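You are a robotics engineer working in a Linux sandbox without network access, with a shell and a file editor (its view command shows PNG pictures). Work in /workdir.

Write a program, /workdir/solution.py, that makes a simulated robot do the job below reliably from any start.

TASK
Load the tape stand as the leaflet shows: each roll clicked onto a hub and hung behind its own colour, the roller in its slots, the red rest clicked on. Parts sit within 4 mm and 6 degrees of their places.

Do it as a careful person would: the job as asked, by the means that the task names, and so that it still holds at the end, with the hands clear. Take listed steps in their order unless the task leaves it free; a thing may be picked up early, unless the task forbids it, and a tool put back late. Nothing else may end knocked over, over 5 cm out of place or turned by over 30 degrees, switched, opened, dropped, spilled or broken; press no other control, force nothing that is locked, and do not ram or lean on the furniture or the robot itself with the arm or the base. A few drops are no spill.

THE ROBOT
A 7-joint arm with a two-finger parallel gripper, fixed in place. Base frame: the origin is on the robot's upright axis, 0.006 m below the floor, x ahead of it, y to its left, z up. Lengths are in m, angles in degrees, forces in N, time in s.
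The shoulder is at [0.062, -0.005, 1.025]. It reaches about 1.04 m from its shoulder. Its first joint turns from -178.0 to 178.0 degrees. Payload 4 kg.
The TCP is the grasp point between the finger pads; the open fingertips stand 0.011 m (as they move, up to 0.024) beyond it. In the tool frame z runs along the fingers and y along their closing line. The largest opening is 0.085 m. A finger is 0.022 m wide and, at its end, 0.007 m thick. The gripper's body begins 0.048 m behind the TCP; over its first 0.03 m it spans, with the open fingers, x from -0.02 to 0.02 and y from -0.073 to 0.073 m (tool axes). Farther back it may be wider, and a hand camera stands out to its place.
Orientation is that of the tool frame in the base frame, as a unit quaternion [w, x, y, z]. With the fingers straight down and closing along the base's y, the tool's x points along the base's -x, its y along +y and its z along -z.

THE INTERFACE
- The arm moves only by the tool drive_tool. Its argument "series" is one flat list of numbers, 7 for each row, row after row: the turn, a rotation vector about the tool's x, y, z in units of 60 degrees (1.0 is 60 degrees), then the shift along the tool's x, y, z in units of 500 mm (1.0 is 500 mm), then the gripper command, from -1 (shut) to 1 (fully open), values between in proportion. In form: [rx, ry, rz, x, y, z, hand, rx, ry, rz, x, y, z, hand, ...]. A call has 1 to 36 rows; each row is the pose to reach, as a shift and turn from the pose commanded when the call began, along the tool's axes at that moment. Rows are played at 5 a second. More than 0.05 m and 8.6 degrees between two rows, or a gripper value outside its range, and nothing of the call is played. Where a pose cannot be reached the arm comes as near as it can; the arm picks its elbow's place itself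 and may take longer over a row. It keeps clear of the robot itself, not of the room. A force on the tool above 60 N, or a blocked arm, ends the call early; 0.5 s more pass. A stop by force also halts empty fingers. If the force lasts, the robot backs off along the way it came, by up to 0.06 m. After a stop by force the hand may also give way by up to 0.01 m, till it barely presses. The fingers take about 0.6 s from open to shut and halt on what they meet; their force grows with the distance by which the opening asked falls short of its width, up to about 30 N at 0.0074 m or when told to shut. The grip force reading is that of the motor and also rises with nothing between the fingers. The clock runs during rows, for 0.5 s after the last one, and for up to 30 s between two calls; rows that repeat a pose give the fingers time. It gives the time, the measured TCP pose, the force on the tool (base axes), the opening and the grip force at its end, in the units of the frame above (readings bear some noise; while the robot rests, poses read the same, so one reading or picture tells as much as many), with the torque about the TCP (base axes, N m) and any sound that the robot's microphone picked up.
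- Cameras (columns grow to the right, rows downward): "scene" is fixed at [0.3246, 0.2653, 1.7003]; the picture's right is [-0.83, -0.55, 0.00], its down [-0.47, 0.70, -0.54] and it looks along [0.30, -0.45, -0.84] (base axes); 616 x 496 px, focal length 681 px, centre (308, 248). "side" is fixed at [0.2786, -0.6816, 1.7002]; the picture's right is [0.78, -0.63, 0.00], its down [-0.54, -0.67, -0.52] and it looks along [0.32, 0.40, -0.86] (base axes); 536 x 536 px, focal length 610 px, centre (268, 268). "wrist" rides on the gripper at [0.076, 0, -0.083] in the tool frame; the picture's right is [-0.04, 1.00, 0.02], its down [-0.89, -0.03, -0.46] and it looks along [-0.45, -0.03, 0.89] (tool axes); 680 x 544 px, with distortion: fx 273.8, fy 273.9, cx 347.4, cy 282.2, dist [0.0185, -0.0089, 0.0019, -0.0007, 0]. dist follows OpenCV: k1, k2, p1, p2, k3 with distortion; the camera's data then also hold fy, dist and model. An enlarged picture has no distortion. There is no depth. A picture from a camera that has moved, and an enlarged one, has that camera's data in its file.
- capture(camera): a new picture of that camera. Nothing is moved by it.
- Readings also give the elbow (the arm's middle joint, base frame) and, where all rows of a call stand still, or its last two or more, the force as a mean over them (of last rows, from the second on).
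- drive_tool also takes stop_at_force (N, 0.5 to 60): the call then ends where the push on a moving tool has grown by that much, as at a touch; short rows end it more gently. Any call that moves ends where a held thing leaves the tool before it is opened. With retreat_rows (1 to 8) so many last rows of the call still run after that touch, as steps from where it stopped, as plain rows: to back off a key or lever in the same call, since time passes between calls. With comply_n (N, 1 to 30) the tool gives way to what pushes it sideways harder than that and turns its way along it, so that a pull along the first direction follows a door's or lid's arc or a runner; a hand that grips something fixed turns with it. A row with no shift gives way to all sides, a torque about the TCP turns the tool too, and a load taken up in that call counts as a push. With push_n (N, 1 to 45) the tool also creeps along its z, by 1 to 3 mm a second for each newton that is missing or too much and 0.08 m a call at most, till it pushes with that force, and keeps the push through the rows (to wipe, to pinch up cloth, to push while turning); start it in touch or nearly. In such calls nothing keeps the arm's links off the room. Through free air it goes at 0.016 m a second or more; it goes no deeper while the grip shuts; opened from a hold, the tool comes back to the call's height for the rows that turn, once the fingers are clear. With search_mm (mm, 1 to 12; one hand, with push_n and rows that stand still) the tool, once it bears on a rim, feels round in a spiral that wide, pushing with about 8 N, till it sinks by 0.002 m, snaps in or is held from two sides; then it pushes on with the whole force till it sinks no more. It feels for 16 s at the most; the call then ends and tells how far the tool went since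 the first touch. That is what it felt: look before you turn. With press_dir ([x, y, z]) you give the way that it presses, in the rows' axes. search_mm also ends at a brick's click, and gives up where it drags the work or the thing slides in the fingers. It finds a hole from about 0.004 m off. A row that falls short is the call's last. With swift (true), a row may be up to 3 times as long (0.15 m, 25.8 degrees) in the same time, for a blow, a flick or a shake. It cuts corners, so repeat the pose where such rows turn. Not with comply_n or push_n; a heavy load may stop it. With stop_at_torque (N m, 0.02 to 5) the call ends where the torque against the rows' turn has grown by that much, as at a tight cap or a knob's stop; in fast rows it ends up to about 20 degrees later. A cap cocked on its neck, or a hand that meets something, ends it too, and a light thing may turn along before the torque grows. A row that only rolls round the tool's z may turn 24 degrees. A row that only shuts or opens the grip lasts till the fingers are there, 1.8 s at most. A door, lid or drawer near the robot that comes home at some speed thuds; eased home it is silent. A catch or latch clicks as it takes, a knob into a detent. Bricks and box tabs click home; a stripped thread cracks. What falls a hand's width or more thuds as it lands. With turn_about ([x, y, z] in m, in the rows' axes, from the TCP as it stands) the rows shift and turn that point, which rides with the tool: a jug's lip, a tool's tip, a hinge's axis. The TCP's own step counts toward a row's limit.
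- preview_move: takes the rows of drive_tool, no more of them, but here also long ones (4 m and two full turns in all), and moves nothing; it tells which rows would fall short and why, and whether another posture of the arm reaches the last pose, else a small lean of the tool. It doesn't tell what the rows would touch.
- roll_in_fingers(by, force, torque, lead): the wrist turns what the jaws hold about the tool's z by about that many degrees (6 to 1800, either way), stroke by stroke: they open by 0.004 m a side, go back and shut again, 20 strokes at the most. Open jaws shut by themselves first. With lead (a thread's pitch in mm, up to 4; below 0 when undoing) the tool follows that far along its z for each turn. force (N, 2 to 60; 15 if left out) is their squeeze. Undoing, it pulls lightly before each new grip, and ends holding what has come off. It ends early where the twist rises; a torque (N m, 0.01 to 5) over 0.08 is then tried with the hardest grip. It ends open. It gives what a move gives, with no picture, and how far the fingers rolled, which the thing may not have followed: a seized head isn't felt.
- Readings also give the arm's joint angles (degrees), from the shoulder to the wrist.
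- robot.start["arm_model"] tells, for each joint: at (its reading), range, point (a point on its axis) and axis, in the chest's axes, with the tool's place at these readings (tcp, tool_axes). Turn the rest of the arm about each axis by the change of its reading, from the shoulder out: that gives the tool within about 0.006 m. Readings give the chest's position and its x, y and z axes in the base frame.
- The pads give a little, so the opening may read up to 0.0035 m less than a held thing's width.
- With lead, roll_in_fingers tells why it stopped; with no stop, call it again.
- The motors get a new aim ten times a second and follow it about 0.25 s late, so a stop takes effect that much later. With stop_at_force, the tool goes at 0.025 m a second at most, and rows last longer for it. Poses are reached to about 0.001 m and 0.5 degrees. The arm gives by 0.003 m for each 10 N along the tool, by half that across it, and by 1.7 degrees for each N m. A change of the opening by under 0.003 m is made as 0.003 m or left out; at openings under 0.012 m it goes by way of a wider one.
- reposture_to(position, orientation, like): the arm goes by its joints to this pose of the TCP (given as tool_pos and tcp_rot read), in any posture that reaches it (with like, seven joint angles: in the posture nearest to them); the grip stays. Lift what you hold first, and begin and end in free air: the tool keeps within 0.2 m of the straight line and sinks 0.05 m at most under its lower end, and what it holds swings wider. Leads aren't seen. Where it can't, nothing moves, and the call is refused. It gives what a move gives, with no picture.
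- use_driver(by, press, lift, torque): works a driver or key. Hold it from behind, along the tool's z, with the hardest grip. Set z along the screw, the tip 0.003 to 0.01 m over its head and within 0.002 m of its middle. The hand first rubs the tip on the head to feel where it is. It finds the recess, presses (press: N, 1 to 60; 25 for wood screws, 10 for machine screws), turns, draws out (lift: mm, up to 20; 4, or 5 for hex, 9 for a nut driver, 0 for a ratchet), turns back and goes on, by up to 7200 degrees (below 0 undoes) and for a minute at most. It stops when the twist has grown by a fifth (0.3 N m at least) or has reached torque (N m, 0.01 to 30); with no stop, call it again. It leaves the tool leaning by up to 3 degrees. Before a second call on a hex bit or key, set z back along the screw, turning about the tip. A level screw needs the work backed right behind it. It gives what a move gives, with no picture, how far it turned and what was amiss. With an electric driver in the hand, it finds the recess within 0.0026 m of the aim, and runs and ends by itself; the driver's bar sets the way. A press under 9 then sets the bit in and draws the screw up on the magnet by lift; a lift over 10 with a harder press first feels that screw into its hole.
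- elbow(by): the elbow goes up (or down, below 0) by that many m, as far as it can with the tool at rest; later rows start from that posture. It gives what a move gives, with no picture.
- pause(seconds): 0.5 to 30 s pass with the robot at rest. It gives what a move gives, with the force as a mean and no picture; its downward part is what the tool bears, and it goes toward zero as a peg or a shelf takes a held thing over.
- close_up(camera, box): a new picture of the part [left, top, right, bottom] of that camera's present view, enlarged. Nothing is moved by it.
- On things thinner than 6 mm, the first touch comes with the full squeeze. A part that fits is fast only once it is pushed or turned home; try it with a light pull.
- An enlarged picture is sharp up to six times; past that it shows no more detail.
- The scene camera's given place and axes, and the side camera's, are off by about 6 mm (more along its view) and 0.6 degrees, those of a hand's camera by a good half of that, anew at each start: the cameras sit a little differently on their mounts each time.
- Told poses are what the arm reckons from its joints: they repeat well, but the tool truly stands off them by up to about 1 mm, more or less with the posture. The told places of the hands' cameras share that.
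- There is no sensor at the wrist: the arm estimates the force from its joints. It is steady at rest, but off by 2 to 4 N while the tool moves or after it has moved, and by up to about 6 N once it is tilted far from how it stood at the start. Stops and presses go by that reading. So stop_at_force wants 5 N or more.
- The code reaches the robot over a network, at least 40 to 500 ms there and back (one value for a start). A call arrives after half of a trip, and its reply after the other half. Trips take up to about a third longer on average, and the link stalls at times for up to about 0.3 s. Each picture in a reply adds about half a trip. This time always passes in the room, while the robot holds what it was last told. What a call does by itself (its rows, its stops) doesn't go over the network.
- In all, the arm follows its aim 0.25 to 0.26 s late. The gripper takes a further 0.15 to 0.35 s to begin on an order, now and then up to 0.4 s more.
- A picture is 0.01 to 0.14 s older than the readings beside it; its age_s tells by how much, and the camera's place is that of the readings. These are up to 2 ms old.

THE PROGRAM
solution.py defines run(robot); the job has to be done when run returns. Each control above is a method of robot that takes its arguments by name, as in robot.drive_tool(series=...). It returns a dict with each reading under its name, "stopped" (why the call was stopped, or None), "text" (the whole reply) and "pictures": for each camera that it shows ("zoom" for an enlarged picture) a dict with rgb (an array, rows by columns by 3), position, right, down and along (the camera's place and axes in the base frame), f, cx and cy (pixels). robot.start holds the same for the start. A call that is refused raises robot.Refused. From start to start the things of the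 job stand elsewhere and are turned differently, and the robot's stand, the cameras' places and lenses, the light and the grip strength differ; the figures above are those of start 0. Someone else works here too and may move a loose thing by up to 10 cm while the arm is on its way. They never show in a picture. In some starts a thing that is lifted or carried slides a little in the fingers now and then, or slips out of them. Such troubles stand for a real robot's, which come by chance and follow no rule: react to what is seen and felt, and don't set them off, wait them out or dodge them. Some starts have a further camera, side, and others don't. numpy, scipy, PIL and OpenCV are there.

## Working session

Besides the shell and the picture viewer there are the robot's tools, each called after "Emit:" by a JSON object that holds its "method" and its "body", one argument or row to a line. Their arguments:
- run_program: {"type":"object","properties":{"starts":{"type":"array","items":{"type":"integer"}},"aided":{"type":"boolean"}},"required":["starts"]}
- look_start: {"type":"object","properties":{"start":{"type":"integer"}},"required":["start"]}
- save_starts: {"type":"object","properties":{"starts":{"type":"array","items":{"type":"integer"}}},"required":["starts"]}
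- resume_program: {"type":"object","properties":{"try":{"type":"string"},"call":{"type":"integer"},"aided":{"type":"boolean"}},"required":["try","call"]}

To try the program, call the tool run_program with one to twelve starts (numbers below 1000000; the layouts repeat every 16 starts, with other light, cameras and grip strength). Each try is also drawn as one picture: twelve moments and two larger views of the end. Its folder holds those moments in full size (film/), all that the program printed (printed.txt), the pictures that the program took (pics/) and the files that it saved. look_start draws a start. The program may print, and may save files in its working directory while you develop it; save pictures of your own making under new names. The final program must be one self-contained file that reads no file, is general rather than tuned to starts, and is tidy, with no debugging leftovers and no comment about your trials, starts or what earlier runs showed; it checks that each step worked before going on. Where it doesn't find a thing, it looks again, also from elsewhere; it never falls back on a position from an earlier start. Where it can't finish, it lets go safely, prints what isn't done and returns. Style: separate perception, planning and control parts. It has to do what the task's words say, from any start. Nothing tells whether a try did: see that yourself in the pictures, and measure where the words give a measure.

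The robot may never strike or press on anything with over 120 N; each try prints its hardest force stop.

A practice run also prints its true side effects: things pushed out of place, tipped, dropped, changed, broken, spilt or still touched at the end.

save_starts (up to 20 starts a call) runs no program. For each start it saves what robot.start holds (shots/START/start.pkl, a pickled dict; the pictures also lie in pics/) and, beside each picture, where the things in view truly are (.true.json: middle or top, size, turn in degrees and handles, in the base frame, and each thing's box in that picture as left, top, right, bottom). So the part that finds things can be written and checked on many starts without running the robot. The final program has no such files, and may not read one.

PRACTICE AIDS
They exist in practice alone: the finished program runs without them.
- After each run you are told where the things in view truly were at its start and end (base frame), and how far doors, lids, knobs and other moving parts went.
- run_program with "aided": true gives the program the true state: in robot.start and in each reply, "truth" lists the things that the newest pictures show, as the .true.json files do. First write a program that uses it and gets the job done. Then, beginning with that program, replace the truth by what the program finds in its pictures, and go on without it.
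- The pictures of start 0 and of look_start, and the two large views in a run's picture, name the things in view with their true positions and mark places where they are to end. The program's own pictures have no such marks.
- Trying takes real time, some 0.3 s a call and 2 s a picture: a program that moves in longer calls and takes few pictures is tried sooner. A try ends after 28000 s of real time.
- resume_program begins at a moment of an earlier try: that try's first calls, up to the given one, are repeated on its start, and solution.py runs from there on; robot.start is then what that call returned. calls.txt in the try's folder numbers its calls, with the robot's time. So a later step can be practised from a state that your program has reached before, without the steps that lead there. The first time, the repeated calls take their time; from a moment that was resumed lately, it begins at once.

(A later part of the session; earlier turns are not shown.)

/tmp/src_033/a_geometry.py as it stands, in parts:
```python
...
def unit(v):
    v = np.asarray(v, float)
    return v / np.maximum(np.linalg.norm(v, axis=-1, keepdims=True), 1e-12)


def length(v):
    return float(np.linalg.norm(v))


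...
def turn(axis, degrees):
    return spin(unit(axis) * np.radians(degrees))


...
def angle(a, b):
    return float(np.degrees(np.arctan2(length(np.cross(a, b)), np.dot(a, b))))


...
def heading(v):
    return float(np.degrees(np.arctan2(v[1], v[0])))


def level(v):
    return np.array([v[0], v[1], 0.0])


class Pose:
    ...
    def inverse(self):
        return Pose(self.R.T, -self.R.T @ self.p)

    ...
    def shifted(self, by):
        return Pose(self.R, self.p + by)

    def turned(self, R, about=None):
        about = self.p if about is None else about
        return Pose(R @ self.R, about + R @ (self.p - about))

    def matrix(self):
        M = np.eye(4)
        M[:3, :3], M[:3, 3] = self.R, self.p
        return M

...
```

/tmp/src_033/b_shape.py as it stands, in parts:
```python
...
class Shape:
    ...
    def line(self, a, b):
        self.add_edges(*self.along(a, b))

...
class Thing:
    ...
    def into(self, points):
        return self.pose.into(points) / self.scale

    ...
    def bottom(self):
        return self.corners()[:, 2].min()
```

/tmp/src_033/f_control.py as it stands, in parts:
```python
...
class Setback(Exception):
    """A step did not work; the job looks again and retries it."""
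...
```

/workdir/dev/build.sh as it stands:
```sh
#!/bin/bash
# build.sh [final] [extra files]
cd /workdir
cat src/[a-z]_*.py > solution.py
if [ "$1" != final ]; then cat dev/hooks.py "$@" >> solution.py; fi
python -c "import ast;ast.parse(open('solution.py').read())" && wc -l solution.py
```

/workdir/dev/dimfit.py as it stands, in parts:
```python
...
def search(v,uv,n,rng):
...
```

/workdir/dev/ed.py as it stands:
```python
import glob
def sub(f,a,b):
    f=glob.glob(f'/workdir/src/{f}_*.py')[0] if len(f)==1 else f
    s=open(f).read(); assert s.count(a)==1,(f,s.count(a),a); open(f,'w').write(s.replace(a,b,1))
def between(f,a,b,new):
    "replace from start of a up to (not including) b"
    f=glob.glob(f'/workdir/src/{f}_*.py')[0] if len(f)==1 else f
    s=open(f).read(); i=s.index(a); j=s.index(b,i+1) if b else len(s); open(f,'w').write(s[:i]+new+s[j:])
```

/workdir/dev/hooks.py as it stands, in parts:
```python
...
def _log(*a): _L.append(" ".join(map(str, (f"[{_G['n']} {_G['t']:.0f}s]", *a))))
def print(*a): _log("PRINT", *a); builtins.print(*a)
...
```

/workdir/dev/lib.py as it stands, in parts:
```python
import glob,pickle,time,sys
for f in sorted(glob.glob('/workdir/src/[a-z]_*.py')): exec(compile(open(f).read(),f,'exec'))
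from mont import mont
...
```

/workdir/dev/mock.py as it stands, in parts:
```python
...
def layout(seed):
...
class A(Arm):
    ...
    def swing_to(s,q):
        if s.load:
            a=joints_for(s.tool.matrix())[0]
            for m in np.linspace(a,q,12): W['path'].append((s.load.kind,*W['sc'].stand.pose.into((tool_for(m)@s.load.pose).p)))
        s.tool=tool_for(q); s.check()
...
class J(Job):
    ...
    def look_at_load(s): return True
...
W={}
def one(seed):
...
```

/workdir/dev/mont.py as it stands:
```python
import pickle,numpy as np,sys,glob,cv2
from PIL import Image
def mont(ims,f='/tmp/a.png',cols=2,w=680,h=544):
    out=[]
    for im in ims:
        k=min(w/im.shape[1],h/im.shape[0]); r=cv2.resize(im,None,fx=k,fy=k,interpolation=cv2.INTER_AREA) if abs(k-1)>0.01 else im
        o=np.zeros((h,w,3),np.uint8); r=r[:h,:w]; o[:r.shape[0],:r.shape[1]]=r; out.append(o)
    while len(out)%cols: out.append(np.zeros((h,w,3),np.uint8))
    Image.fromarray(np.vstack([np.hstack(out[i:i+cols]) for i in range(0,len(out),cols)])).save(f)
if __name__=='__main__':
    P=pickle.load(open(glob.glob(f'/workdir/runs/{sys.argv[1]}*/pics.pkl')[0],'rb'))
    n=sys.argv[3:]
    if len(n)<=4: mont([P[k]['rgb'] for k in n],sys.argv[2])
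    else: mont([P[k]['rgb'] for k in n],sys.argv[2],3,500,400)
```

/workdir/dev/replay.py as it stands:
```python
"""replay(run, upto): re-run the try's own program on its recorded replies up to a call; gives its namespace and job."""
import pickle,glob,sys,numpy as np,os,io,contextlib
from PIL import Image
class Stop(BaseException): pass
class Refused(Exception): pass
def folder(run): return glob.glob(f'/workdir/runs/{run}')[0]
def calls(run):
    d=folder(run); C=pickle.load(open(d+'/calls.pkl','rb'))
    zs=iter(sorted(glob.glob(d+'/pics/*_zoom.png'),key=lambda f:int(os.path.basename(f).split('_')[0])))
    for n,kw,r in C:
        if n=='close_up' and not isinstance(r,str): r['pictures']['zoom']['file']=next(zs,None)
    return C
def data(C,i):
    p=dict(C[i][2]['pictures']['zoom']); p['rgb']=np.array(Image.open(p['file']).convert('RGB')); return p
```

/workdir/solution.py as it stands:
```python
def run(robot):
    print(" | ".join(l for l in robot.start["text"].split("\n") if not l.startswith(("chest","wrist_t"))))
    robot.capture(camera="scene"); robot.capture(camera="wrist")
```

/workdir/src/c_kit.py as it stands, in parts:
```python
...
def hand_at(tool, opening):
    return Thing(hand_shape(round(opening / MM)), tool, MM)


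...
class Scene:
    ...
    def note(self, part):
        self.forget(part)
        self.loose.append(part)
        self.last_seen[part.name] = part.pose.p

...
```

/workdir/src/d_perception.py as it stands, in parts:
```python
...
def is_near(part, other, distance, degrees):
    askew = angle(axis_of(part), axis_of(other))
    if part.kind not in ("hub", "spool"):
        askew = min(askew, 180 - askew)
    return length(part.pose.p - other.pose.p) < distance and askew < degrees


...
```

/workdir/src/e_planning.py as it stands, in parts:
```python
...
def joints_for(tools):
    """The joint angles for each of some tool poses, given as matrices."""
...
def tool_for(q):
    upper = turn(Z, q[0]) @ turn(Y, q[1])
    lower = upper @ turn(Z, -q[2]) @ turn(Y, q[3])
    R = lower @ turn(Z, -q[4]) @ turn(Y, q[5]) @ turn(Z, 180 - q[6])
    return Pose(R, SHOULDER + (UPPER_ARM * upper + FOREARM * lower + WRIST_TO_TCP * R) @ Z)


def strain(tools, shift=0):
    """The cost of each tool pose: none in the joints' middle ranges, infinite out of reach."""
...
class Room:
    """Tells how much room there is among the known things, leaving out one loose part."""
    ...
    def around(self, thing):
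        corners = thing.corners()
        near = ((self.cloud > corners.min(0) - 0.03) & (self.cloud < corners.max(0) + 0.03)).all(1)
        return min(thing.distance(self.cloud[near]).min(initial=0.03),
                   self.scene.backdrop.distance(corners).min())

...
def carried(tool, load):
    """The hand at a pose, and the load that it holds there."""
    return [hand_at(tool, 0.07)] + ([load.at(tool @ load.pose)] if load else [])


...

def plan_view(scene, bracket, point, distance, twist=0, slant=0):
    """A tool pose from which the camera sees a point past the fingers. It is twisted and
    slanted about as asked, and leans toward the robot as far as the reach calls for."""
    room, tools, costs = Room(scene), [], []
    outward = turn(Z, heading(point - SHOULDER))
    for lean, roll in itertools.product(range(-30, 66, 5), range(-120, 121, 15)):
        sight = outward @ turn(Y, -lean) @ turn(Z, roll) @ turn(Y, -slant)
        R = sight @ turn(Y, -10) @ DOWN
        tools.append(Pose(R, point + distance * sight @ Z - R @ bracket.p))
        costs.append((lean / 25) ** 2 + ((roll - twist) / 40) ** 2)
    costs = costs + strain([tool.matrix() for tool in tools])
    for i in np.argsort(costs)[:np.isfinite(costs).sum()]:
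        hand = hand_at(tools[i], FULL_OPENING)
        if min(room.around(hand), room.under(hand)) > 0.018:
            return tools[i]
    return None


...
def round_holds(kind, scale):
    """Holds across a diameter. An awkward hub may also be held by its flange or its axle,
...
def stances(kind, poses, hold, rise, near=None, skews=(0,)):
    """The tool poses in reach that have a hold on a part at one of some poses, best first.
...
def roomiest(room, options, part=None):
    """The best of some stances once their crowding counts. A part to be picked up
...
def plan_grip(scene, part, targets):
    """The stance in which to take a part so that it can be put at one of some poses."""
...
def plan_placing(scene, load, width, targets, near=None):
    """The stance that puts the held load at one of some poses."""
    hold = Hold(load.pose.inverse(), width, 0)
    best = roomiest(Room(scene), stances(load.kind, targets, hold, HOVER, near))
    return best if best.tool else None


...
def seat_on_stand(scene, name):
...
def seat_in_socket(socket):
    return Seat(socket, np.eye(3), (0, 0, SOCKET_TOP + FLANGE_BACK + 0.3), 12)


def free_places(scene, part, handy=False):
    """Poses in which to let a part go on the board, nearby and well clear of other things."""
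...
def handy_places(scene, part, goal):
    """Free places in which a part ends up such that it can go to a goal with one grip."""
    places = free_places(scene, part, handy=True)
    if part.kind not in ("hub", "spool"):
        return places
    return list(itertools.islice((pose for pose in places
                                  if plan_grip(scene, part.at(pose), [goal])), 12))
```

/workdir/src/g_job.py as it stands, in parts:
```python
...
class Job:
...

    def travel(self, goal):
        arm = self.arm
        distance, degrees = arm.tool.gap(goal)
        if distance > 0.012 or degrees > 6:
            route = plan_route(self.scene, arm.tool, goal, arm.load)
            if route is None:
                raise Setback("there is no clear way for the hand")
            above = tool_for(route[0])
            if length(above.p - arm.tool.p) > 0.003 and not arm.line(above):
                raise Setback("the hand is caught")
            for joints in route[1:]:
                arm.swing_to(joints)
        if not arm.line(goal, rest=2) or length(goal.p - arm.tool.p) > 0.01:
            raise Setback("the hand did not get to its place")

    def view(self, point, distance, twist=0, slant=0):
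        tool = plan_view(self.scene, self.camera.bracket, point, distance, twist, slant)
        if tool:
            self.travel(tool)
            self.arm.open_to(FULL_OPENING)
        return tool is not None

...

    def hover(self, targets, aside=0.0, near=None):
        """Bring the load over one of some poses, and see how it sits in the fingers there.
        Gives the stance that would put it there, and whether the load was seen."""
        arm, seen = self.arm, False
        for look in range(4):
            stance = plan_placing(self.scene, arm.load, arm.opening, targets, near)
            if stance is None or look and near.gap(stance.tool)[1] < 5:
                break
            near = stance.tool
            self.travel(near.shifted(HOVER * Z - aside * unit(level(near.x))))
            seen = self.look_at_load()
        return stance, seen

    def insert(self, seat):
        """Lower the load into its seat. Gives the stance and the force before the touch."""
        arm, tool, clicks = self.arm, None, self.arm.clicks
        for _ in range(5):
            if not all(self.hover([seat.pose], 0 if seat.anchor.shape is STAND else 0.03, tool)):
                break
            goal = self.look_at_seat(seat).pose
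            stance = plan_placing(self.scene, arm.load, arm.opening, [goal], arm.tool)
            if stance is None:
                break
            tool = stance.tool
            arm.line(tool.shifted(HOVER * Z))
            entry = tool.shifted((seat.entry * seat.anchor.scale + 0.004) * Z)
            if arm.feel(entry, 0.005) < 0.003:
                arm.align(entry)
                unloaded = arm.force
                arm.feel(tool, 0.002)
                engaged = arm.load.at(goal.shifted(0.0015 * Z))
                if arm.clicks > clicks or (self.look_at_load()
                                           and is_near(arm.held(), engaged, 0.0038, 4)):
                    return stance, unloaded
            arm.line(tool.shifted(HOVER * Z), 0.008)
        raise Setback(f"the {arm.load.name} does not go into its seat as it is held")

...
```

Emit:
{"method": "resume_program", "body": {
  "try": "038_start220",
  "call": 242
}}

```text
start 220: the program ran to its end; ended at 432 s after 2 calls; force stops 0; side effects: tp roller is still touched; picture: runs/040_start220/film.png
truly, at the start (base frame, m): tape hub middle [0.652, 0.065, 0.843], turned 20.0 degrees; tape hub middle [0.614, 0.17, 0.847], turned -85.0 degrees; tape hub middle [0.607, 0.251, 0.847], turned -85.0 degrees; guide roller middle [0.652, -0.362, 0.838], turned 5.0 degrees; pink marking tape roll middle [0.733, 0.269, 0.833], turned -19.0 degrees; green marking tape roll middle [0.746, 0.115, 0.833], turned -160.0 degrees; orange marking tape roll middle [0.716, 0.202, 0.833], turned -172.0 degrees; red tape rest middle [0.773, -0.408, 0.831], turned 44.0 degrees
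truly, at the end (base frame, m): tape hub middle [0.728, -0.147, 0.877], turned 5.0 degrees; tape hub middle [0.722, -0.086, 0.877], turned 5.0 degrees; tape hub middle [0.716, -0.025, 0.877], turned -175.0 degrees; guide roller middle [0.668, -0.09, 0.933], turned -4.0 degrees; pink marking tape roll middle [0.716, -0.025, 0.877], turned 5.0 degrees; green marking tape roll middle [0.722, -0.086, 0.877], turned -175.0 degrees; orange marking tape roll middle [0.728, -0.147, 0.877], turned -175.0 degrees; red tape rest middle [0.773, -0.408, 0.831], turned 44.0 degrees; tape stand base middle [0.681, -0.09, 0.855], turned -85.0 degrees; tape stand parts board middle [0.695, -0.088, 0.824], turned -85.0 degrees; tape stand leaflet middle [0.96, -0.149, 0.955], turned -86.0 degrees
t: 430.9 | tool_pos: [0.6711, -0.126, 0.9488] | tcp_rot: [0.059, 0.734, -0.673, 0.064] | contact_force: [-0.1, -1.2, -1.1] | grip_width: 0.0168 | grip_force: 86.2 | joint angles: [-6.1, 46.0, 2.1, 55.7, 8.5, 76.3, -79.4] | elbow: [0.3599, -0.0369, 1.3169]
```

Emit:
{"method": "resume_program", "body": {
  "try": "038_start220",
  "call": 243
}}

```text
start 220: the program ran to its end; ended at 433 s after 2 calls; force stops 0; side effects: tp roller is still touched; picture: runs/041_start220/film.png
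truly, at the start (base frame, m): tape hub middle [0.652, 0.065, 0.843], turned 20.0 degrees; tape hub middle [0.614, 0.17, 0.847], turned -85.0 degrees; tape hub middle [0.607, 0.251, 0.847], turned -85.0 degrees; guide roller middle [0.652, -0.362, 0.838], turned 5.0 degrees; pink marking tape roll middle [0.733, 0.269, 0.833], turned -19.0 degrees; green marking tape roll middle [0.746, 0.115, 0.833], turned -160.0 degrees; orange marking tape roll middle [0.716, 0.202, 0.833], turned -172.0 degrees; red tape rest middle [0.773, -0.408, 0.831], turned 44.0 degrees
truly, at the end (base frame, m): tape hub middle [0.728, -0.147, 0.877], turned 5.0 degrees; tape hub middle [0.722, -0.086, 0.877], turned 5.0 degrees; tape hub middle [0.716, -0.025, 0.877], turned -175.0 degrees; guide roller middle [0.665, -0.077, 0.907], turned 18.0 degrees; pink marking tape roll middle [0.716, -0.025, 0.877], turned 5.0 degrees; green marking tape roll middle [0.722, -0.086, 0.877], turned -175.0 degrees; orange marking tape roll middle [0.728, -0.147, 0.877], turned -175.0 degrees; red tape rest middle [0.773, -0.408, 0.831], turned 44.0 degrees; tape stand base middle [0.681, -0.09, 0.855], turned -85.0 degrees; tape stand parts board middle [0.695, -0.088, 0.824], turned -85.0 degrees; tape stand leaflet middle [0.96, -0.149, 0.955], turned -86.0 degrees
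t: 432.5 | tool_pos: [0.669, -0.1139, 0.9201] | tcp_rot: [0.046, 0.741, -0.668, 0.046] | contact_force: [0.4, -1.1, 0.2] | mean force: [0.64, -1.02, 0.19] | grip_width: 0.0168 | grip_force: 85.3 | joint angles: [-6.6, 47.1, 1.0, 58.4, 7.0, 73.3, -78.7] | elbow: [0.366, -0.041, 1.311] | joints allow a turn about the tool's z of: [120.0, -280.0]
```

Emit:
{"method": "resume_program", "body": {
  "try": "038_start220",
  "call": 244
}}

```text
start 220: the program ran to its end; ended at 438 s after 2 calls; force stops 0; side effects: tp roller is still touched; picture: runs/042_start220/film.png
truly, at the start (base frame, m): tape hub middle [0.652, 0.065, 0.843], turned 20.0 degrees; tape hub middle [0.614, 0.17, 0.847], turned -85.0 degrees; tape hub middle [0.607, 0.251, 0.847], turned -85.0 degrees; guide roller middle [0.652, -0.362, 0.838], turned 5.0 degrees; pink marking tape roll middle [0.733, 0.269, 0.833], turned -19.0 degrees; green marking tape roll middle [0.746, 0.115, 0.833], turned -160.0 degrees; orange marking tape roll middle [0.716, 0.202, 0.833], turned -172.0 degrees; red tape rest middle [0.773, -0.408, 0.831], turned 44.0 degrees
truly, at the end (base frame, m): tape hub middle [0.728, -0.147, 0.877], turned 5.0 degrees; tape hub middle [0.722, -0.086, 0.877], turned 5.0 degrees; tape hub middle [0.716, -0.025, 0.877], turned -175.0 degrees; guide roller middle [0.536, -0.158, 0.909], turned 72.0 degrees; pink marking tape roll middle [0.716, -0.025, 0.877], turned 5.0 degrees; green marking tape roll middle [0.722, -0.086, 0.877], turned -175.0 degrees; orange marking tape roll middle [0.728, -0.147, 0.877], turned -175.0 degrees; red tape rest middle [0.773, -0.408, 0.831], turned 44.0 degrees; tape stand base middle [0.681, -0.09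, 0.855], turned -85.0 degrees; tape stand parts board middle [0.695, -0.088, 0.824], turned -85.0 degrees; tape stand leaflet middle [0.96, -0.149, 0.955], turned -86.0 degrees
t: 436.7 | tool_pos: [0.5634, -0.1818, 0.9209] | tcp_rot: [0.012, 0.937, -0.345, 0.05] | contact_force: [0.5, 0.0, -0.6] | grip_width: 0.0168 | grip_force: 86.2 | joint angles: [-19.4, 32.9, -0.3, 85.5, 1.9, 56.0, -22.3] | elbow: [0.2739, -0.0809, 1.3779]
```

```bash
cd /workdir && grep -n -A32 "^def find_load" src/d_perception.py; cd dev && python - <<'EOF'
from mont import *
d='../runs/038_start220/'
mont([np.array(Image.open(d+f).convert('RGB')) for f in ('pics/288_zoom.png','film/06_464s.png','pics/294_zoom.png')],'/tmp/a.png',3,450,360)
EOF
```

```text
538:def find_load(expected, tool, picture, others):
539-    """A held part as the picture shows it, if it does. It counts as having slid only
540-    where that fits clearly better."""
541-    kept = best_fit([expected], picture, (UPRIGHT,), others)
542-    guesses = list(slid_poses(expected, tool))
543-    guesses = guesses[:1 if kept.support > 0.75 else 30 if kept.support > CONVINCING else None]
544-    margin = 0.15 if expected.kind == "roller" else 0.02
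545-    slid = best_fit(guesses, picture, (CLOSE,), others, max(0.75, kept.support + margin))
546-    if slid.support > max(CONVINCING, kept.support + margin):
547-        return slid.thing
548-    return kept.thing if kept.support > CONFIRMING else None
549-
550-
551-def axis_of(part):
552-    return part.pose.y if part.kind == "rest" else part.pose.z
553-
554-
555-def is_near(part, other, distance, degrees):
556-    askew = angle(axis_of(part), axis_of(other))
557-    if part.kind not in ("hub", "spool"):
558-        askew = min(askew, 180 - askew)
559-    return length(part.pose.p - other.pose.p) < distance and askew < degrees
560-
561-
562-def motion(before, after):
563-    """The motion from one sighting of a part to the next, without spin about its axis."""
564-    R = swing(axis_of(before), axis_of(after))
565-    return Pose(R, after.pose.p - R @ before.pose.p)
566-
567-
568-def tape_colour(roll, picture, others):
569-    """The colour of a roll's tape, unless glare bleaches all that shows of it."""
570-    spokes, eye = Shape.spokes(48), roll.into(picture.camera.p)
```

View /tmp/a.png

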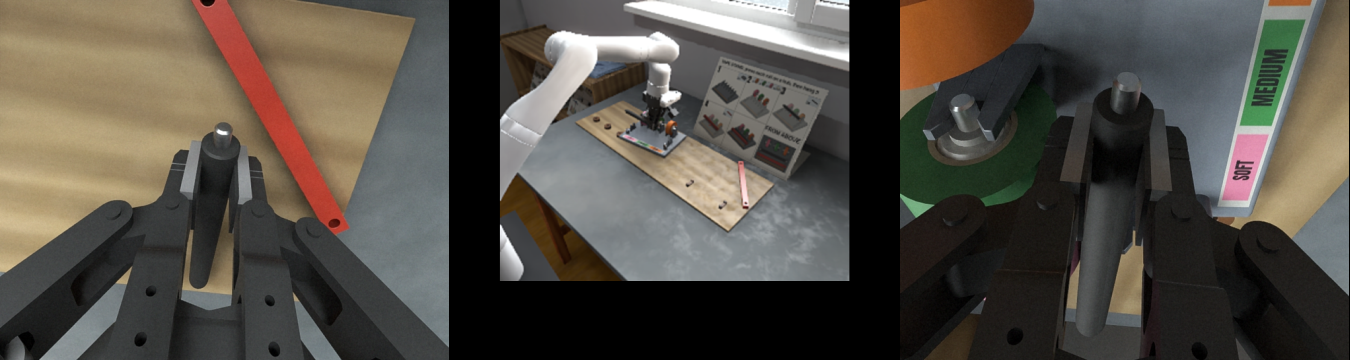

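Emit:
{"method": "resume_program", "body": {
  "try": "038_start220",
  "call": 248
}}

```text
start 220: the program ran to its end; ended at 457 s after 2 calls; force stops 0; side effects: tp roller is still touched; picture: runs/043_start220/film.png
truly, at the start (base frame, m): tape hub middle [0.652, 0.065, 0.843], turned 20.0 degrees; tape hub middle [0.614, 0.17, 0.847], turned -85.0 degrees; tape hub middle [0.607, 0.251, 0.847], turned -85.0 degrees; guide roller middle [0.652, -0.362, 0.838], turned 5.0 degrees; pink marking tape roll middle [0.733, 0.269, 0.833], turned -19.0 degrees; green marking tape roll middle [0.746, 0.115, 0.833], turned -160.0 degrees; orange marking tape roll middle [0.716, 0.202, 0.833], turned -172.0 degrees; red tape rest middle [0.773, -0.408, 0.831], turned 44.0 degrees
truly, at the end (base frame, m): tape hub middle [0.728, -0.147, 0.877], turned 5.0 degrees; tape hub middle [0.722, -0.086, 0.877], turned 5.0 degrees; tape hub middle [0.716, -0.025, 0.877], turned -175.0 degrees; guide roller middle [0.696, -0.244, 0.936], turned 70.0 degrees; pink marking tape roll middle [0.716, -0.025, 0.877], turned 5.0 degrees; green marking tape roll middle [0.722, -0.086, 0.877], turned -175.0 degrees; orange marking tape roll middle [0.728, -0.147, 0.877], turned -175.0 degrees; red tape rest middle [0.773, -0.408, 0.831], turned 44.0 degrees; tape stand base middle [0.681, -0.09, 0.855], turned -85.0 degrees; tape stand parts board middle [0.695, -0.088, 0.824], turned -85.0 degrees; tape stand leaflet middle [0.96, -0.149, 0.955], turned -86.0 degrees
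t: 456.1 | tool_pos: [0.7312, -0.2406, 0.9521] | tcp_rot: [0.001, 0.993, 0.051, 0.102] | contact_force: [1.0, -1.7, -1.6] | grip_width: 0.0168 | grip_force: 86.2 | joint angles: [-22.5, 54.3, -2.1, 38.6, -3.1, 76.4, 27.8] | elbow: [0.3729, -0.1359, 1.2709] | joints allow a turn about the tool's z of: [220.0, -160.0]
```

Emit:
{"method": "resume_program", "body": {
  "try": "038_start220",
  "call": 249
}}

```text
start 220: the program ran to its end; ended at 461 s after 2 calls; force stops 0; side effects: tp roller is still touched; picture: runs/044_start220/film.png
truly, at the start (base frame, m): tape hub middle [0.652, 0.065, 0.843], turned 20.0 degrees; tape hub middle [0.614, 0.17, 0.847], turned -85.0 degrees; tape hub middle [0.607, 0.251, 0.847], turned -85.0 degrees; guide roller middle [0.652, -0.362, 0.838], turned 5.0 degrees; pink marking tape roll middle [0.733, 0.269, 0.833], turned -19.0 degrees; green marking tape roll middle [0.746, 0.115, 0.833], turned -160.0 degrees; orange marking tape roll middle [0.716, 0.202, 0.833], turned -172.0 degrees; red tape rest middle [0.773, -0.408, 0.831], turned 44.0 degrees
truly, at the end (base frame, m): tape hub middle [0.728, -0.147, 0.877], turned 5.0 degrees; tape hub middle [0.722, -0.086, 0.877], turned 5.0 degrees; tape hub middle [0.716, -0.025, 0.877], turned -175.0 degrees; guide roller middle [0.569, -0.033, 0.922], turned 72.0 degrees; pink marking tape roll middle [0.716, -0.025, 0.877], turned 5.0 degrees; green marking tape roll middle [0.722, -0.086, 0.877], turned -175.0 degrees; orange marking tape roll middle [0.728, -0.147, 0.877], turned -175.0 degrees; red tape rest middle [0.773, -0.408, 0.831], turned 44.0 degrees; tape stand base middle [0.681, -0.09, 0.855], turned -85.0 degrees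; tape stand parts board middle [0.695, -0.088, 0.824], turned -85.0 degrees; tape stand leaflet middle [0.96, -0.149, 0.955], turned -86.0 degrees
t: 459.6 | tool_pos: [0.5974, -0.0578, 0.9314] | tcp_rot: [-0.072, 0.94, -0.333, 0.025] | contact_force: [1.2, -0.9, -0.3] | grip_width: 0.0168 | grip_force: 86.2 | joint angles: [-10.4, 33.8, 0.5, 82.1, -9.3, 60.3, -23.8] | elbow: [0.2889, -0.0479, 1.3739]
```

Emit:
{"method": "resume_program", "body": {
  "try": "038_start220",
  "call": 250
}}

```text
start 220: the program ran to its end; ended at 465 s after 2 calls; force stops 0; side effects: tp roller is still touched; picture: runs/045_start220/film.png
truly, at the start (base frame, m): tape hub middle [0.652, 0.065, 0.843], turned 20.0 degrees; tape hub middle [0.614, 0.17, 0.847], turned -85.0 degrees; tape hub middle [0.607, 0.251, 0.847], turned -85.0 degrees; guide roller middle [0.652, -0.362, 0.838], turned 5.0 degrees; pink marking tape roll middle [0.733, 0.269, 0.833], turned -19.0 degrees; green marking tape roll middle [0.746, 0.115, 0.833], turned -160.0 degrees; orange marking tape roll middle [0.716, 0.202, 0.833], turned -172.0 degrees; red tape rest middle [0.773, -0.408, 0.831], turned 44.0 degrees
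truly, at the end (base frame, m): tape hub middle [0.728, -0.147, 0.877], turned 5.0 degrees; tape hub middle [0.722, -0.086, 0.877], turned 5.0 degrees; tape hub middle [0.716, -0.025, 0.877], turned -175.0 degrees; guide roller middle [0.689, 0.149, 0.902], turned 76.0 degrees; pink marking tape roll middle [0.716, -0.025, 0.877], turned 5.0 degrees; green marking tape roll middle [0.722, -0.086, 0.877], turned -175.0 degrees; orange marking tape roll middle [0.728, -0.147, 0.877], turned -175.0 degrees; red tape rest middle [0.773, -0.408, 0.831], turned 44.0 degrees; tape stand base middle [0.681, -0.09, 0.855], turned -85.0 degrees; tape stand parts board middle [0.695, -0.088, 0.824], turned -85.0 degrees; tape stand leaflet middle [0.96, -0.149, 0.955], turned -86.0 degrees
t: 463.7 | tool_pos: [0.6934, 0.1102, 0.9037] | tcp_rot: [-0.064, 0.743, -0.663, -0.07] | contact_force: [-0.2, -1.1, 0.4] | grip_width: 0.0168 | grip_force: 86.2 | joint angles: [5.2, 52.8, 1.6, 50.3, -12.5, 77.5, -84.9] | elbow: [0.3939, 0.0251, 1.2789]
```

```bash
cd /workdir/dev && python - <<'EOF'
import glob,re,collections
R=collections.defaultdict(list);N=collections.Counter()
for f in sorted(glob.glob('../runs/0*/log.txt')):
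    kinds=set()
    for l in open(f):
        m=re.search(r'load sup [\d.]+ slid \[(.*?)\] ([\d.]+)deg (\w+)',l)
        if m:
            kinds.add(m[3])
            if float(m[2])>4: R[m[3]].append((f.split('/')[2][:3],round(float(m[2]))))
    N.update(kinds)
for k in ('roller','rest'): print(k,N[k],R[k])
EOF
grep -n -A22 "^def slid_poses" ../src/d_perception.py; grep -n -A6 "^def swivelled" ../src/*.py; grep -n "carried(\|raised(\|plan_route(" ../src/*.py *.py; head -30 mock.py
```

```text
roller 91 [('010', 5), ('011', 4), ('013', 8), ('013', 5), ('013', 5), ('013', 5), ('013', 6), ('013', 6), ('013', 5), ('022', 4)]
rest 92 [('009', 34), ('009', 4), ('009', 6), ('021', 4)]
527:def slid_poses(part, tool):
528-    """A held part's pose as expected, then as it might be after sliding in the fingers."""
529-    pads = tool.out(PADS)
530-    yield from swivelled(part, pads, (0, 5, -5))
531-    slides = itertools.product((0, 7, 14, 21, -6), (0, 9, -9),
532-                               (0, 6, -6, 14, -14, 25, -25, 40, -40))
533-    for down, aside, degrees in sorted(slides, key=lambda s: abs(s[0]) + 2 * abs(s[1]) + abs(s[2])):
534-        pose = part.pose.turned(turn(tool.y, degrees), pads)
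535-        yield part.at(pose.shifted(MM * (aside * unit(np.cross(tool.y, Z)) - down * Z)))
536-
537-
538-def find_load(expected, tool, picture, others):
539-    """A held part as the picture shows it, if it does. It counts as having slid only
540-    where that fits clearly better."""
541-    kept = best_fit([expected], picture, (UPRIGHT,), others)
542-    guesses = list(slid_poses(expected, tool))
543-    guesses = guesses[:1 if kept.support > 0.75 else 30 if kept.support > CONVINCING else None]
544-    margin = 0.15 if expected.kind == "roller" else 0.02
545-    slid = best_fit(guesses, picture, (CLOSE,), others, max(0.75, kept.support + margin))
546-    if slid.support > max(CONVINCING, kept.support + margin):
547-        return slid.thing
548-    return kept.thing if kept.support > CONFIRMING else None
549-
../src/d_perception.py:521:def swivelled(part, pivot, angles=(0, 5, -5, 10, -10, 16, -16)):
../src/d_perception.py-522-    """A bar's pose, and those that it has if it is turned a little about the upright."""
../src/d_perception.py-523-    return [part.at(part.pose.turned(turn(Z, degrees), pivot))
../src/d_perception.py-524-            for degrees in angles[:None if part.kind in BARS else 1]]
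../src/d_perception.py-525-
../src/d_perception.py-526-
../src/d_perception.py-527-def slid_poses(part, tool):
../src/e_planning.py:92:def raised(tool, load, height):
../src/e_planning.py:95:    things = carried(tool, load)
../src/e_planning.py:103:def carried(tool, load):
../src/e_planning.py:108:def plan_route(scene, start, goal, load):
../src/e_planning.py:115:                   for q in np.linspace(a, b, steps) for thing in carried(tool_for(q), load))
../src/e_planning.py:118:        a, b = joints_for([raised(end, load, height).matrix() for end in (start, goal)])
../src/e_planning.py:120:        detours = [joints_for(raised(middle.shifted(-back * X), load, height).matrix())[0]
../src/e_planning.py:297:    rise = point[2] - min(thing.bottom() for thing in carried(tool, load))
../src/g_job.py:34:            route = plan_route(self.scene, arm.tool, goal, arm.load)
chaos.py:15:        route = plan_route(j.scene, arm.tool, goal, ld)
t6.py:27:        if p: r=plan_route(sc,g.tool.shifted(LIFT*Z),p.tool.shifted(HOVER*Z),load)
# the real job logic on random layouts, with a kinematic arm and perfect perception
import lib
from lib import *
import io,contextlib
def layout(seed):
    g=np.random.default_rng(seed); w=g.uniform(-1,1)
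    k=(0.955+0.085*w+g.uniform(-.035,.035))*MM
    yaw=g.uniform(-13,13); e=g.beta(.5,.5,2)
    if seed%2: e=1-0.15*g.random(2)
    p=turn(Z,yaw)@(.575+.13*e[0],-.095-.21*e[1],0.765+0.06*w+g.uniform(-.055,.055))
    sc=Scene(Thing(STAND,Pose(turn(Z,yaw),p),k),list(TAPE_COLOURS)); S=sc.stand; R=S.pose.R
    sc.note(sc.part('roller',None,Pose(R@turn(X,90),S.out((-55,-282,14)))))
    def put(mk):
        for _ in range(300):
            t=mk()
            if Room(sc).around(t)>0.004 and sc.gap_under(t)>-0.0008: return sc.loose.append(t)
        raise ValueError
    for i,so in enumerate(sc.sockets):
        if g.random()<0.1:
            A,h=LYING['hub'][g.choice([1,1,2])]
            put(lambda: sc.part('hub',None,Pose(turn(Z,g.uniform(0,360))@A,so.out(turn(Z,g.uniform(0,360))@(g.uniform(30,50),0,h)))))
        else: sc.note(sc.part('hub',None,seat_in_socket(so).pose))
    for c,y in zip(g.permutation(TAPE_COLOURS),(185,278,370)):
        put(lambda: sc.part('roll',str(c),Pose(p=S.out((g.uniform(35,100),y+g.uniform(-20,20),9.5)))))
    put(lambda: sc.part('rest',None,Pose(turn(Z,g.uniform(0,360)),S.out((g.uniform(10,110),g.uniform(-390,-260),7.9)))))
    return sc
class Robot:
    class Refused(Exception): pass
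class A(Arm):
    def __init__(s): s.tool=Pose(turn(Y,180),(.45,.29,1.05)); s.load=None; s.clicks=0; s.opening=.085; s.force=np.zeros(3); s.stopped=None; s.lost_hold=False; s.command=1
```

```bash
cd /workdir/dev && python - <<'EOF'
from ed import *
between('e','def raised(','def plan_view','''def carried(tool, load, sag=0):
    """The hand at a pose and the load that it holds there, also as the load would hang if
    it sagged in the fingers by up to some degrees."""
    things, pads = [hand_at(tool, 0.07)], tool.out(PADS)
    if load:
        pose = tool @ load.pose
        axis = tool.y * (np.cross(Z, pose.p - pads) @ tool.y)
        things += [load.at(pose.turned(turn(axis, degrees), pads))
                   for degrees in range(0, sag + 1, 20)]
    return things


def raised(tool, load, sag, height):
    """The pose lifted till the hand and its load are over a height, and drawn back
    toward the robot as far as its reach asks."""
    lift = max(0, height - min(thing.bottom() for thing in carried(tool, load, sag)))
    inward = unit(level(SHOULDER - tool.p + WRIST_TO_TCP * tool.z))
    shifts = lift * Z + np.outer(np.linspace(0, lift, 9), inward)
    costs = strain([tool.matrix()] * len(shifts), shifts) + np.linspace(0, 2, 9)
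    return tool.shifted(shifts[costs.argmin()])


def plan_route(scene, start, goal, load):
    """Postures to pass by the joints, from above the start to above the goal. A bar is
    given as much room to sag as the reach allows."""
    room, board = Room(scene), scene.stand.pose.p[2]
    sags = (60, 40, 20, 0) if load and load.kind in BARS else (0,)
    heights = board + np.array([0.06, 0.08, 0.1, 0.12, 0.15, 0.19, 0.24])

    def is_clear(a, b, sag):
        steps = 2 + int(abs(b - a).max() / 4 + abs(b - a)[:4].max() / 1.5)
        return all(thing.bottom() > board + 0.045 and room.around(thing) > 0.014
                   for q in np.linspace(a, b, steps) for thing in carried(tool_for(q), load, sag))

    for sag, height in itertools.product(sags, heights):
        ends = [raised(end, load, sag, height).matrix() for end in (start, goal)]
        if sag and np.isinf(strain(ends)).any():
            continue
        a, b = joints_for(ends)
        middle = tool_for((a + b) / 2)
        detours = [joints_for(raised(middle.shifted(-back * X), load, sag, height).matrix())[0]
                   for back in (0, 0.06, 0.14)]
        for route in [[a, b]] + [[a, via, b] for via in detours]:
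            if all(is_clear(*leg, sag) for leg in zip(route, route[1:])):
                return route
    return None


''')
sub('d','''                               (0, 6, -6, 14, -14, 25, -25, 40, -40))''','''                               (0, 6, -6, 14, -14, 25, -25, 37, -37, 50, -50, 65, -65))''')
between('g','    def travel(self, goal):','    def view(','''    def swing_over(self, goal):
        """Bring the hand high over a pose, unless it is nearly there. Tells whether it went."""
        arm = self.arm
        distance, degrees = arm.tool.gap(goal)
        if distance < 0.012 and degrees < 6:
            return False
        route = plan_route(self.scene, arm.tool, goal, arm.load)
        if route is None:
            raise Setback("there is no clear way for the hand")
        above = tool_for(route[0])
        if length(above.p - arm.tool.p) > 0.003 and not arm.line(above):
            raise Setback("the hand is caught")
        for joints in route[1:]:
            arm.swing_to(joints)
        return True

    def descend(self, goal):
        if not self.arm.line(goal, rest=2) or length(goal.p - self.arm.tool.p) > 0.01:
            raise Setback("the hand did not get to its place")

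    def travel(self, goal):
        self.swing_over(goal)
        self.descend(goal)

''')
between('g','    def hover(self','    def insert(','''    def hover(self, targets, aside=0.0, near=None):
        """Bring the load over one of some poses, and see how it sits in the fingers there;
        a bar is also looked at before it comes down. Gives the stance that would put the
        load at that pose, and whether it was seen."""
        arm, seen, arrived = self.arm, False, False
        for _ in range(5):
            stance = plan_placing(self.scene, arm.load, arm.opening, targets, near)
            if stance is None or arrived and near.gap(stance.tool)[1] < 5:
                break
            near, expected = stance.tool, arm.load
            goal = near.shifted(HOVER * Z - aside * unit(level(near.x)))
            if self.swing_over(goal) and expected.kind in BARS:
                self.look_at_load()
            seen, arrived = False, is_near(arm.load, expected, 0.012, 7)
            if arrived:
                self.descend(goal)
                seen = self.look_at_load()
        return stance, seen

''')
EOF
sed -n 30,80p mock.py | cut -c1-200
```

```text
    def __init__(s): s.tool=Pose(turn(Y,180),(.45,.29,1.05)); s.load=None; s.clicks=0; s.opening=.085; s.force=np.zeros(3); s.stopped=None; s.lost_hold=False; s.command=1
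    def play(s,shift,degrees=(0,0,0),*a,**k): s.tool=Pose(s.tool.R@spin(np.radians(degrees)),s.tool.p+shift); s.check()
    def check(s):
        q=joints_for(s.tool.matrix())[0]
        if length(tool_for(q).p-s.tool.p)>.001 or abs(q[3])>147 or abs(q[5])>120: W['notes'].append(f'unreach {q.round()}')
    def swing_to(s,q):
        if s.load:
            a=joints_for(s.tool.matrix())[0]
            for m in np.linspace(a,q,12): W['path'].append((s.load.kind,*W['sc'].stand.pose.into((tool_for(m)@s.load.pose).p)))
        s.tool=tool_for(q); s.check()
    def press(s,*a): s.clicks+=1
    def open_to(s,w):
        if s.load:
            t=s.held(); s.load=None
            if t.kind=='hub' and angle(t.pose.z,Z)>20: t=t.at(Pose(turn(Z,heading(t.pose.z))@LYING['hub'][1][0],np.r_[t.pose.p[:2],W['sc'].stand.out((0,0,21.2))[2]]))
            W['sc'].loose.append(t)
        if w==0 and W.get('grip'):
            part,grip=W.pop('grip'); W['sc'].forget(part); w=grip.hold.width
            if grip.skew: W['sc'].loose.append(part.at(s.tool@grip.hold.hand.inverse()))
        s.opening=w
BR=state(calls('013_start100'),32).br
class Cam:
    bracket=BR
    def take(s,*a): return None
class J(Job):
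    ATTEMPTS=4
    def __init__(s): s.robot=Robot; s.arm=A(); s.camera=Cam(); s.scene=None; s.angles=deque(s.SEARCH_ANGLES)
    def measure_stand(s):
        s.arm.tool=Pose(turn(Y,-30)@DOWN,(.42,0,1.14)); s.scene=Scene(W['sc'].stand,list(TAPE_COLOURS))
        n=sum(s.view(s.scene.stand.out((0,0,30)),*v) for v in s.STAND_VIEWS)
        if n<4: W['notes'].append(f'views {n}')
    def survey(s,name):
        for t in W['sc'].loose:
            if s.scene.missing(t.name)>0 and not any(Scene.same(t,o) for o in s.scene.loose) and (t.name in BARS)==(name in BARS): s.scene.note(t)
    def mount_roll(s,c):
        Job.mount_roll(s,c); sp=s.scene.named(c)[0]; W['sc'].forget(s.scene.part('hub',None,sp.pose)); W['sc'].note(sp)
    def look_at_load(s): return True
    def look_at_seat(s,seat): return seat
    def is_in_place(s,p): return True
_pg=lib.plan_grip
def pg(sc,part,t):
    g=_pg(sc,part,t); W['grip']=g and (part,g); return g
lib.plan_grip=pg
lib.identify=lambda gs,pic,sc: min((t for t in W['sc'].loose if t.name==gs[0].name),key=lambda t:length(t.pose.p-gs[0].pose.p))
W={}
def one(seed):
    try: W.update(sc=layout(seed),notes=[],path=[])
    except ValueError: return None
    sc=W['sc']; o=io.StringIO(); hubs=[round(angle(t.pose.z,Z)) for t in sc.named('hub')]
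    with contextlib.redirect_stdout(o): J().do()
    L=o.getvalue().replace('Trying again: ','').split('\n')[:-1]
```

```bash
cd /workdir/dev && sed -n 81,100p mock.py | cut -c1-220; cat > sagtest.py <<'EOF'
from mock import *
import collections
A.time=0; J.deadline=1e9; J.measure_leaflet=lambda s: None
_pr,_ra=lib.plan_route,lib.raised
def ra(t,l,sag,h): W['sag']=sag; return _ra(t,l,sag,h)
def pr(sc,a,b,load):
    t=time.process_time(); r=_pr(sc,a,b,load)
    if load and load.kind in BARS: W['r'].append((load.kind,W['sag'],r and len(r),r and tool_for(r[-1]).p[2]-sc.stand.pose.p[2],r and length(level(tool_for(r[-1]).p-b.p)),r and length(level(tool_for(r[0]).p-a.p)),time.process_time()-t))
    return r
lib.plan_route,lib.raised=pr,ra
def go(s):
    W['r']=[]; o=one(s); return o,W['r']
from multiprocessing import Pool
with Pool(2) as p: R=p.map(go,range(60))
for o,r in R:
    if o and ('Not done' in str(o[:4]) or 'unreach' in str(o[:4])): print(str(o[:4])[:250])
rs=[x for o,r in R for x in r]
print(collections.Counter(x[:3] for x in rs))
print(np.percentile([x[3:] for x in rs if x[2]],[0,50,90,100],axis=0))
EOF
time OMP_NUM_THREADS=1 python sagtest.py
```

```text
    L=[l for l in L if 'the hub could' not in l]
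    if len(L)>1 or W['notes'] or 'loaded' not in L[-1]: print(seed,sc.stand.pose.p.round(2),round(heading(sc.stand.pose.x)),round(sc.scale*1e3,2),hubs,list(dict.fromkeys(L)),W['notes'][:2],flush=True)
    return 'loaded' in L[-1],W['path']
if __name__=='__main__':
    from multiprocessing import Pool
    R=[r for r in Pool(2).map(one,range(int(sys.argv[1]),int(sys.argv[2])),1) if r]
    print('ok',sum(r[0] for r in R),'of',len(R))
    for k in SHAPES:
        P=np.array([p[1:] for r in R for p in r[1] if p[0]==k])*1e3
        if len(P): print(k,'x',np.percentile(P[:,0],(5,25,50,95)).round(),'z',np.percentile(P[:,2],(5,50,95)).round())
9 [ 0.72 -0.27  0.85] 3 1.0 [0, 0, 0] ['the orange could not go to its seat as it lay.', 'Not done: orange, roller, rest.'] []
5 [ 0.71 -0.3   0.86] 0 1.03 [0, 0, 0] ['the orange could not go to its seat as it lay.', 'The tape stand is loaded.'] []
15 [ 0.68 -0.34  0.84] -4 1.01 [0, 0, 0] ['the orange could not go to its seat as it lay.', 'Not done: orange, roller, rest.'] []
37 [ 0.64 -0.41  0.81] -11 1.0 [0, 0, 0] ['the orange could not go to its seat as it lay.', 'The tape stand is loaded.'] []
27 [ 0.64 -0.41  0.84] -10 0.98 [0, 0, 0] ['the orange could not go to its seat as it lay.', 'Not done: orange, roller, rest.'] []
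41 [ 0.64 -0.39  0.86] -10 1.05 [0, 0, 0] ['the orange could not go to its seat as it lay.', 'The tape stand is loaded.'] []
29 [ 0.7  -0.3   0.68] 1 0.88 [0, 0, 0] ['the rest could not go to its seat as it lay.', 'Not done: rest.'] []
59 [ 0.62 -0.42  0.82] -10 0.99 [0, 0, 0] ['the orange could not go to its seat as it lay.', 'Not done: orange, roller, rest.'] []
55 [ 0.65 -0.38  0.82] -7 1.04 [36, 0, 0] ['the orange could not go to its seat as it lay.', 'The tape stand is loaded.'] []
Counter({('rest', 60, 3): 51, ('roller', 60, 2): 33, ('roller', 60, 3): 23, ('rest', 60, 2): 4})
[[0.1612 0.     0.     0.0389]
 [0.194  0.     0.0203 0.1259]
 [0.2326 0.     0.0577 0.2412]
 [0.2405 0.0284 0.0891 0.3541]]
real	3m40.508s
user	7m11.983s
sys	0m0.148s
```

```bash
cd /workdir/dev && mkdir -p /tmp/old && sed 's#/workdir/src/#/tmp/src_033/#' lib.py > /tmp/old/lib.py && cp mock.py mont.py replay.py /tmp/old/ && cd /tmp/old && OMP_NUM_THREADS=1 python - <<'EOF'
from mock import *
A.time=0; J.deadline=1e9
from multiprocessing import Pool
with Pool(2) as p: p.map(one,[9,15,27,29,59])
EOF
```

```text
9 [ 0.72 -0.27  0.85] 3 1.0 [0, 0, 0] ['the orange could not go to its seat as it lay.', 'Not done: orange, roller, rest.'] []
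15 [ 0.68 -0.34  0.84] -4 1.01 [0, 0, 0] ['the orange could not go to its seat as it lay.', 'Not done: orange, roller, rest.'] []
27 [ 0.64 -0.41  0.84] -10 0.98 [0, 0, 0] ['the orange could not go to its seat as it lay.', 'Not done: orange, roller, rest.'] []
29 [ 0.7  -0.3   0.68] 1 0.88 [0, 0, 0] ['the rest could not go to its seat as it lay.', 'Not done: rest.'] []
59 [ 0.62 -0.42  0.82] -10 0.99 [0, 0, 0] ['the orange could not go to its seat as it lay.', 'Not done: orange, roller, rest.'] []
```

```bash
cd /workdir/dev && cat > far.py <<'EOF'
from mock import *
def go(seed):
    sc=layout(seed); sc.clicked=set(TAPE_COLOURS); sc.loose=[t for t in sc.loose if t.kind in BARS]
    for n in TAPE_COLOURS[:2]: sc.placed[n]=sc.part('spool',n,seat_on_stand(sc,n).pose)
    part=sc.part('spool','orange',seat_in_socket(sc.sockets[0]).pose); sc.note(part); goal=seat_on_stand(sc,'orange').pose; room=Room(sc,part)
    def leans(poses,rise): return sorted({round(angle(h.hand.z,-Z)*np.sign(h.hand.z[0])) for h in round_holds('spool',sc.scale) if roomiest(room,stances('spool',poses,h,rise)).tool})
    H=handy_places(sc,part,goal)
    print(seed,'pick',leans([part.pose],LIFT),'hang',leans([goal],HOVER),'handy',[round(angle(p.z,Z)) for p in H],'lay',H and leans(H,HOVER),flush=True)
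from multiprocessing import Pool
with Pool(2) as p: p.map(go,[9,15,27,59,5,41],1)
EOF
OMP_NUM_THREADS=1 python far.py
```

```text
9 pick [-50, -20, 20, 50, 55, 60, 64, 66, 68] hang [-110, -100, -90, -80, -75, 0, 75, 80, 90, 100, 110, 120, 130] handy [30, 30, 30, 30, 30, 150, 150, 150, 150, 150, 150, 30] lay [-160, -130, -120, -110, -100, -90, -75, -70, -68, -66, -64, -60, -55, -50, -20, 0, 20, 50, 55, 60, 64, 66, 68, 70, 75, 80, 90, 110, 120, 130, 160]
15 pick [-50, -20, 20, 50, 55, 60, 64, 66, 68, 70] hang [-110, -100, -90, -80, -75, 0, 75, 80, 90, 100, 110, 120, 130] handy [30, 30, 30, 30, 30, 150, 150, 150, 150, 150, 150, 30] lay [-160, -130, -120, -110, -100, -90, -75, -70, -68, -66, -64, -60, -55, -50, -20, 0, 20, 50, 55, 60, 64, 66, 68, 70, 75, 80, 90, 110, 120, 130, 160]
59 pick [-50, -20, 20, 50, 55, 60, 64, 66, 68] hang [-110, -100, -90, -80, -75, 0, 75, 80, 90, 100, 110, 120, 130] handy [30, 30, 30, 30, 30, 30, 150, 150, 150, 150, 150, 150] lay [-160, -130, -120, -110, -100, -90, -75, -70, -68, -66, -64, -60, -55, -50, -20, 0, 20, 50, 55, 60, 64, 66, 68, 70, 75, 80, 90, 110, 120, 130, 160]
27 pick [-50, -20, 20, 50, 55, 60, 64, 66, 68, 70] hang [-110, -100, -90, -80, -75, 0, 75, 80, 90, 100, 110, 120, 130] handy [30, 30, 30, 30, 30, 150, 150, 150, 150, 150, 150, 30] lay [-160, -130, -120, -110, -100, -90, -75, -70, -68, -66, -64, -60, -55, -50, -20, 0, 20, 50, 55, 60, 64, 66, 68, 70, 75, 80, 90, 110, 120, 130, 160]
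41 pick [-50, -20, 20, 50, 55, 60, 64, 66, 68, 70] hang [-110, -100, -90, -80, -75, 0, 75, 80, 90, 100, 110, 120, 130] handy [150, 30, 30, 30, 30, 30, 150, 150, 150, 150, 150, 150] lay [-160, -130, -120, -110, -100, -90, -75, -70, -68, -66, -64, -60, -55, -50, -20, 0, 20, 50, 55, 60, 64, 66, 68, 70, 75, 80, 90, 110, 120, 130, 160]
5 pick [-50, -20, 20, 50, 55, 60, 64, 66, 68, 70] hang [-110, -100, -90, -80, -75, 0, 75, 80, 90, 100, 110, 120, 130] handy [150, 30, 30, 30, 30, 30, 150, 150, 150, 150, 150, 150] lay [-160, -130, -120, -110, -100, -90, -75, -70, -68, -66, -64, -60, -55, -50, -20, 0, 20, 50, 55, 60, 64, 66, 68, 70, 75, 80, 90, 110, 120, 130, 160]
```

```bash
cd /workdir/dev && cat > far2.py <<'EOF'
from mock import *
A.time=0; J.deadline=1e9; J.measure_leaflet=lambda s: None; J.ROUNDS=1
_p=Job.pick
def pick(s,part,t):
    r=_p(s,part,t)
    if part.name=='orange': print(part.kind,s.scene.stand.into(part.pose.p).round(),round(angle(part.pose.z,Z),1),round(heading(part.pose.z),1),len(t),r,file=sys.stderr)
    return r
J.pick=pick
one(9)
EOF
OMP_NUM_THREADS=1 python far2.py
```

```text
9 [ 0.72 -0.27  0.85] 3 1.0 [0, 0, 0] ['the orange could not go to its seat as it lay.', 'Not done: orange, roller, rest.'] []roll [ 99. 389.   9.] 0.0 0.0 1 True
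spool [-45. 192.  25.] 0.0 0.0 1 False
spool [-45. 192.  25.] 0.0 0.0 12 True
spool [ 30. 200.  22.] 30.0 92.7 1 False
spool [ 30. 200.  22.] 30.0 92.7 12 True
spool [ 30. 200.  22.] 30.0 92.7 1 False
spool [ 30. 200.  22.] 30.0 92.7 12 True
spool [ 30. 200.  22.] 30.0 92.7 1 False
spool [ 30. 200.  22.] 30.0 92.7 12 True
```

```bash
cd /workdir/dev && python - <<'EOF'
from ed import *
between('e','def handy_places(',None,'''def handy_places(scene, part, goal):
    """Free places in which a part ends up such that it can go to a goal with one grip;
    a spool, even if it settles a little lower."""
    places = free_places(scene, part, handy=True)
    if part.kind not in ("hub", "spool"):
        return places
    settling = -0.003 * Z * (part.kind == "spool")
    handy = (pose for pose in places if plan_grip(scene, part.at(pose.shifted(settling)), [goal]))
    return list(itertools.islice(handy, 12))
''')
EOF
sed -i 's/^one(9)/from multiprocessing import Pool\nwith Pool(2) as p: p.map(one,[9,15,27,59,5,41],1)/' far2.py; time OMP_NUM_THREADS=1 python far2.py 2>&1 | grep -v "^roll\|0.0 0.0"
```

```text
spool [ 30. 200.  22.] 30.0 -94.0 1 True
spool [ 30. 200.  22.] 30.0 -87.3 1 True
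9 [ 0.72 -0.27  0.85] 3 1.0 [0, 0, 0] ['the orange could not go to its seat as it lay.', 'The tape stand is loaded.'] []
15 [ 0.68 -0.34  0.84] -4 1.01 [0, 0, 0] ['the orange could not go to its seat as it lay.', 'The tape stand is loaded.'] []
spool [ 30. 200.  21.] 30.0 35.2 1 True
spool [ 30. 240.  21.] 30.0 35.0 1 True
27 [ 0.64 -0.41  0.84] -10 0.98 [0, 0, 0] ['the orange could not go to its seat as it lay.', 'The tape stand is loaded.'] []
59 [ 0.62 -0.42  0.82] -10 0.99 [0, 0, 0] ['the orange could not go to its seat as it lay.', 'The tape stand is loaded.'] []
spool [ 30. 200.  22.] 30.0 -89.6 1 True
spool [ 30. 200.  22.] 30.0 -99.7 1 True
41 [ 0.64 -0.39  0.86] -10 1.05 [0, 0, 0] ['the orange could not go to its seat as it lay.', 'The tape stand is loaded.'] []
5 [ 0.71 -0.3   0.86] 0 1.03 [0, 0, 0] ['the orange could not go to its seat as it lay.', 'The tape stand is loaded.'] []
real	0m24.152s
user	0m47.083s
sys	0m0.100s
```

```bash
cd /workdir && cat > dev/sagged.py <<'EOF'
_pick = Job.pick; _once = set()
def _p(self, part, targets):
    r = _pick(self, part, targets); arm = self.arm
    if r and part.kind in BARS and part.kind not in _once:
        _once.add(part.kind); y = self.scene.stand.pose.p[1]
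        deg = 45 if y < -0.2 else 26 if y < -0.05 else 35
        held, pads = arm.held(), arm.tool.out(PADS)
        axis = arm.tool.y * (np.cross(Z, held.pose.p - pads) @ arm.tool.y)
        arm.load = held.at(arm.tool.inverse() @ held.pose.turned(turn(axis, -deg), pads)); _log("STAGED SAG", deg)
    return r
Job.pick = _p
EOF
dev/build.sh dev/sagged.py
```

```text
2277 solution.py
```

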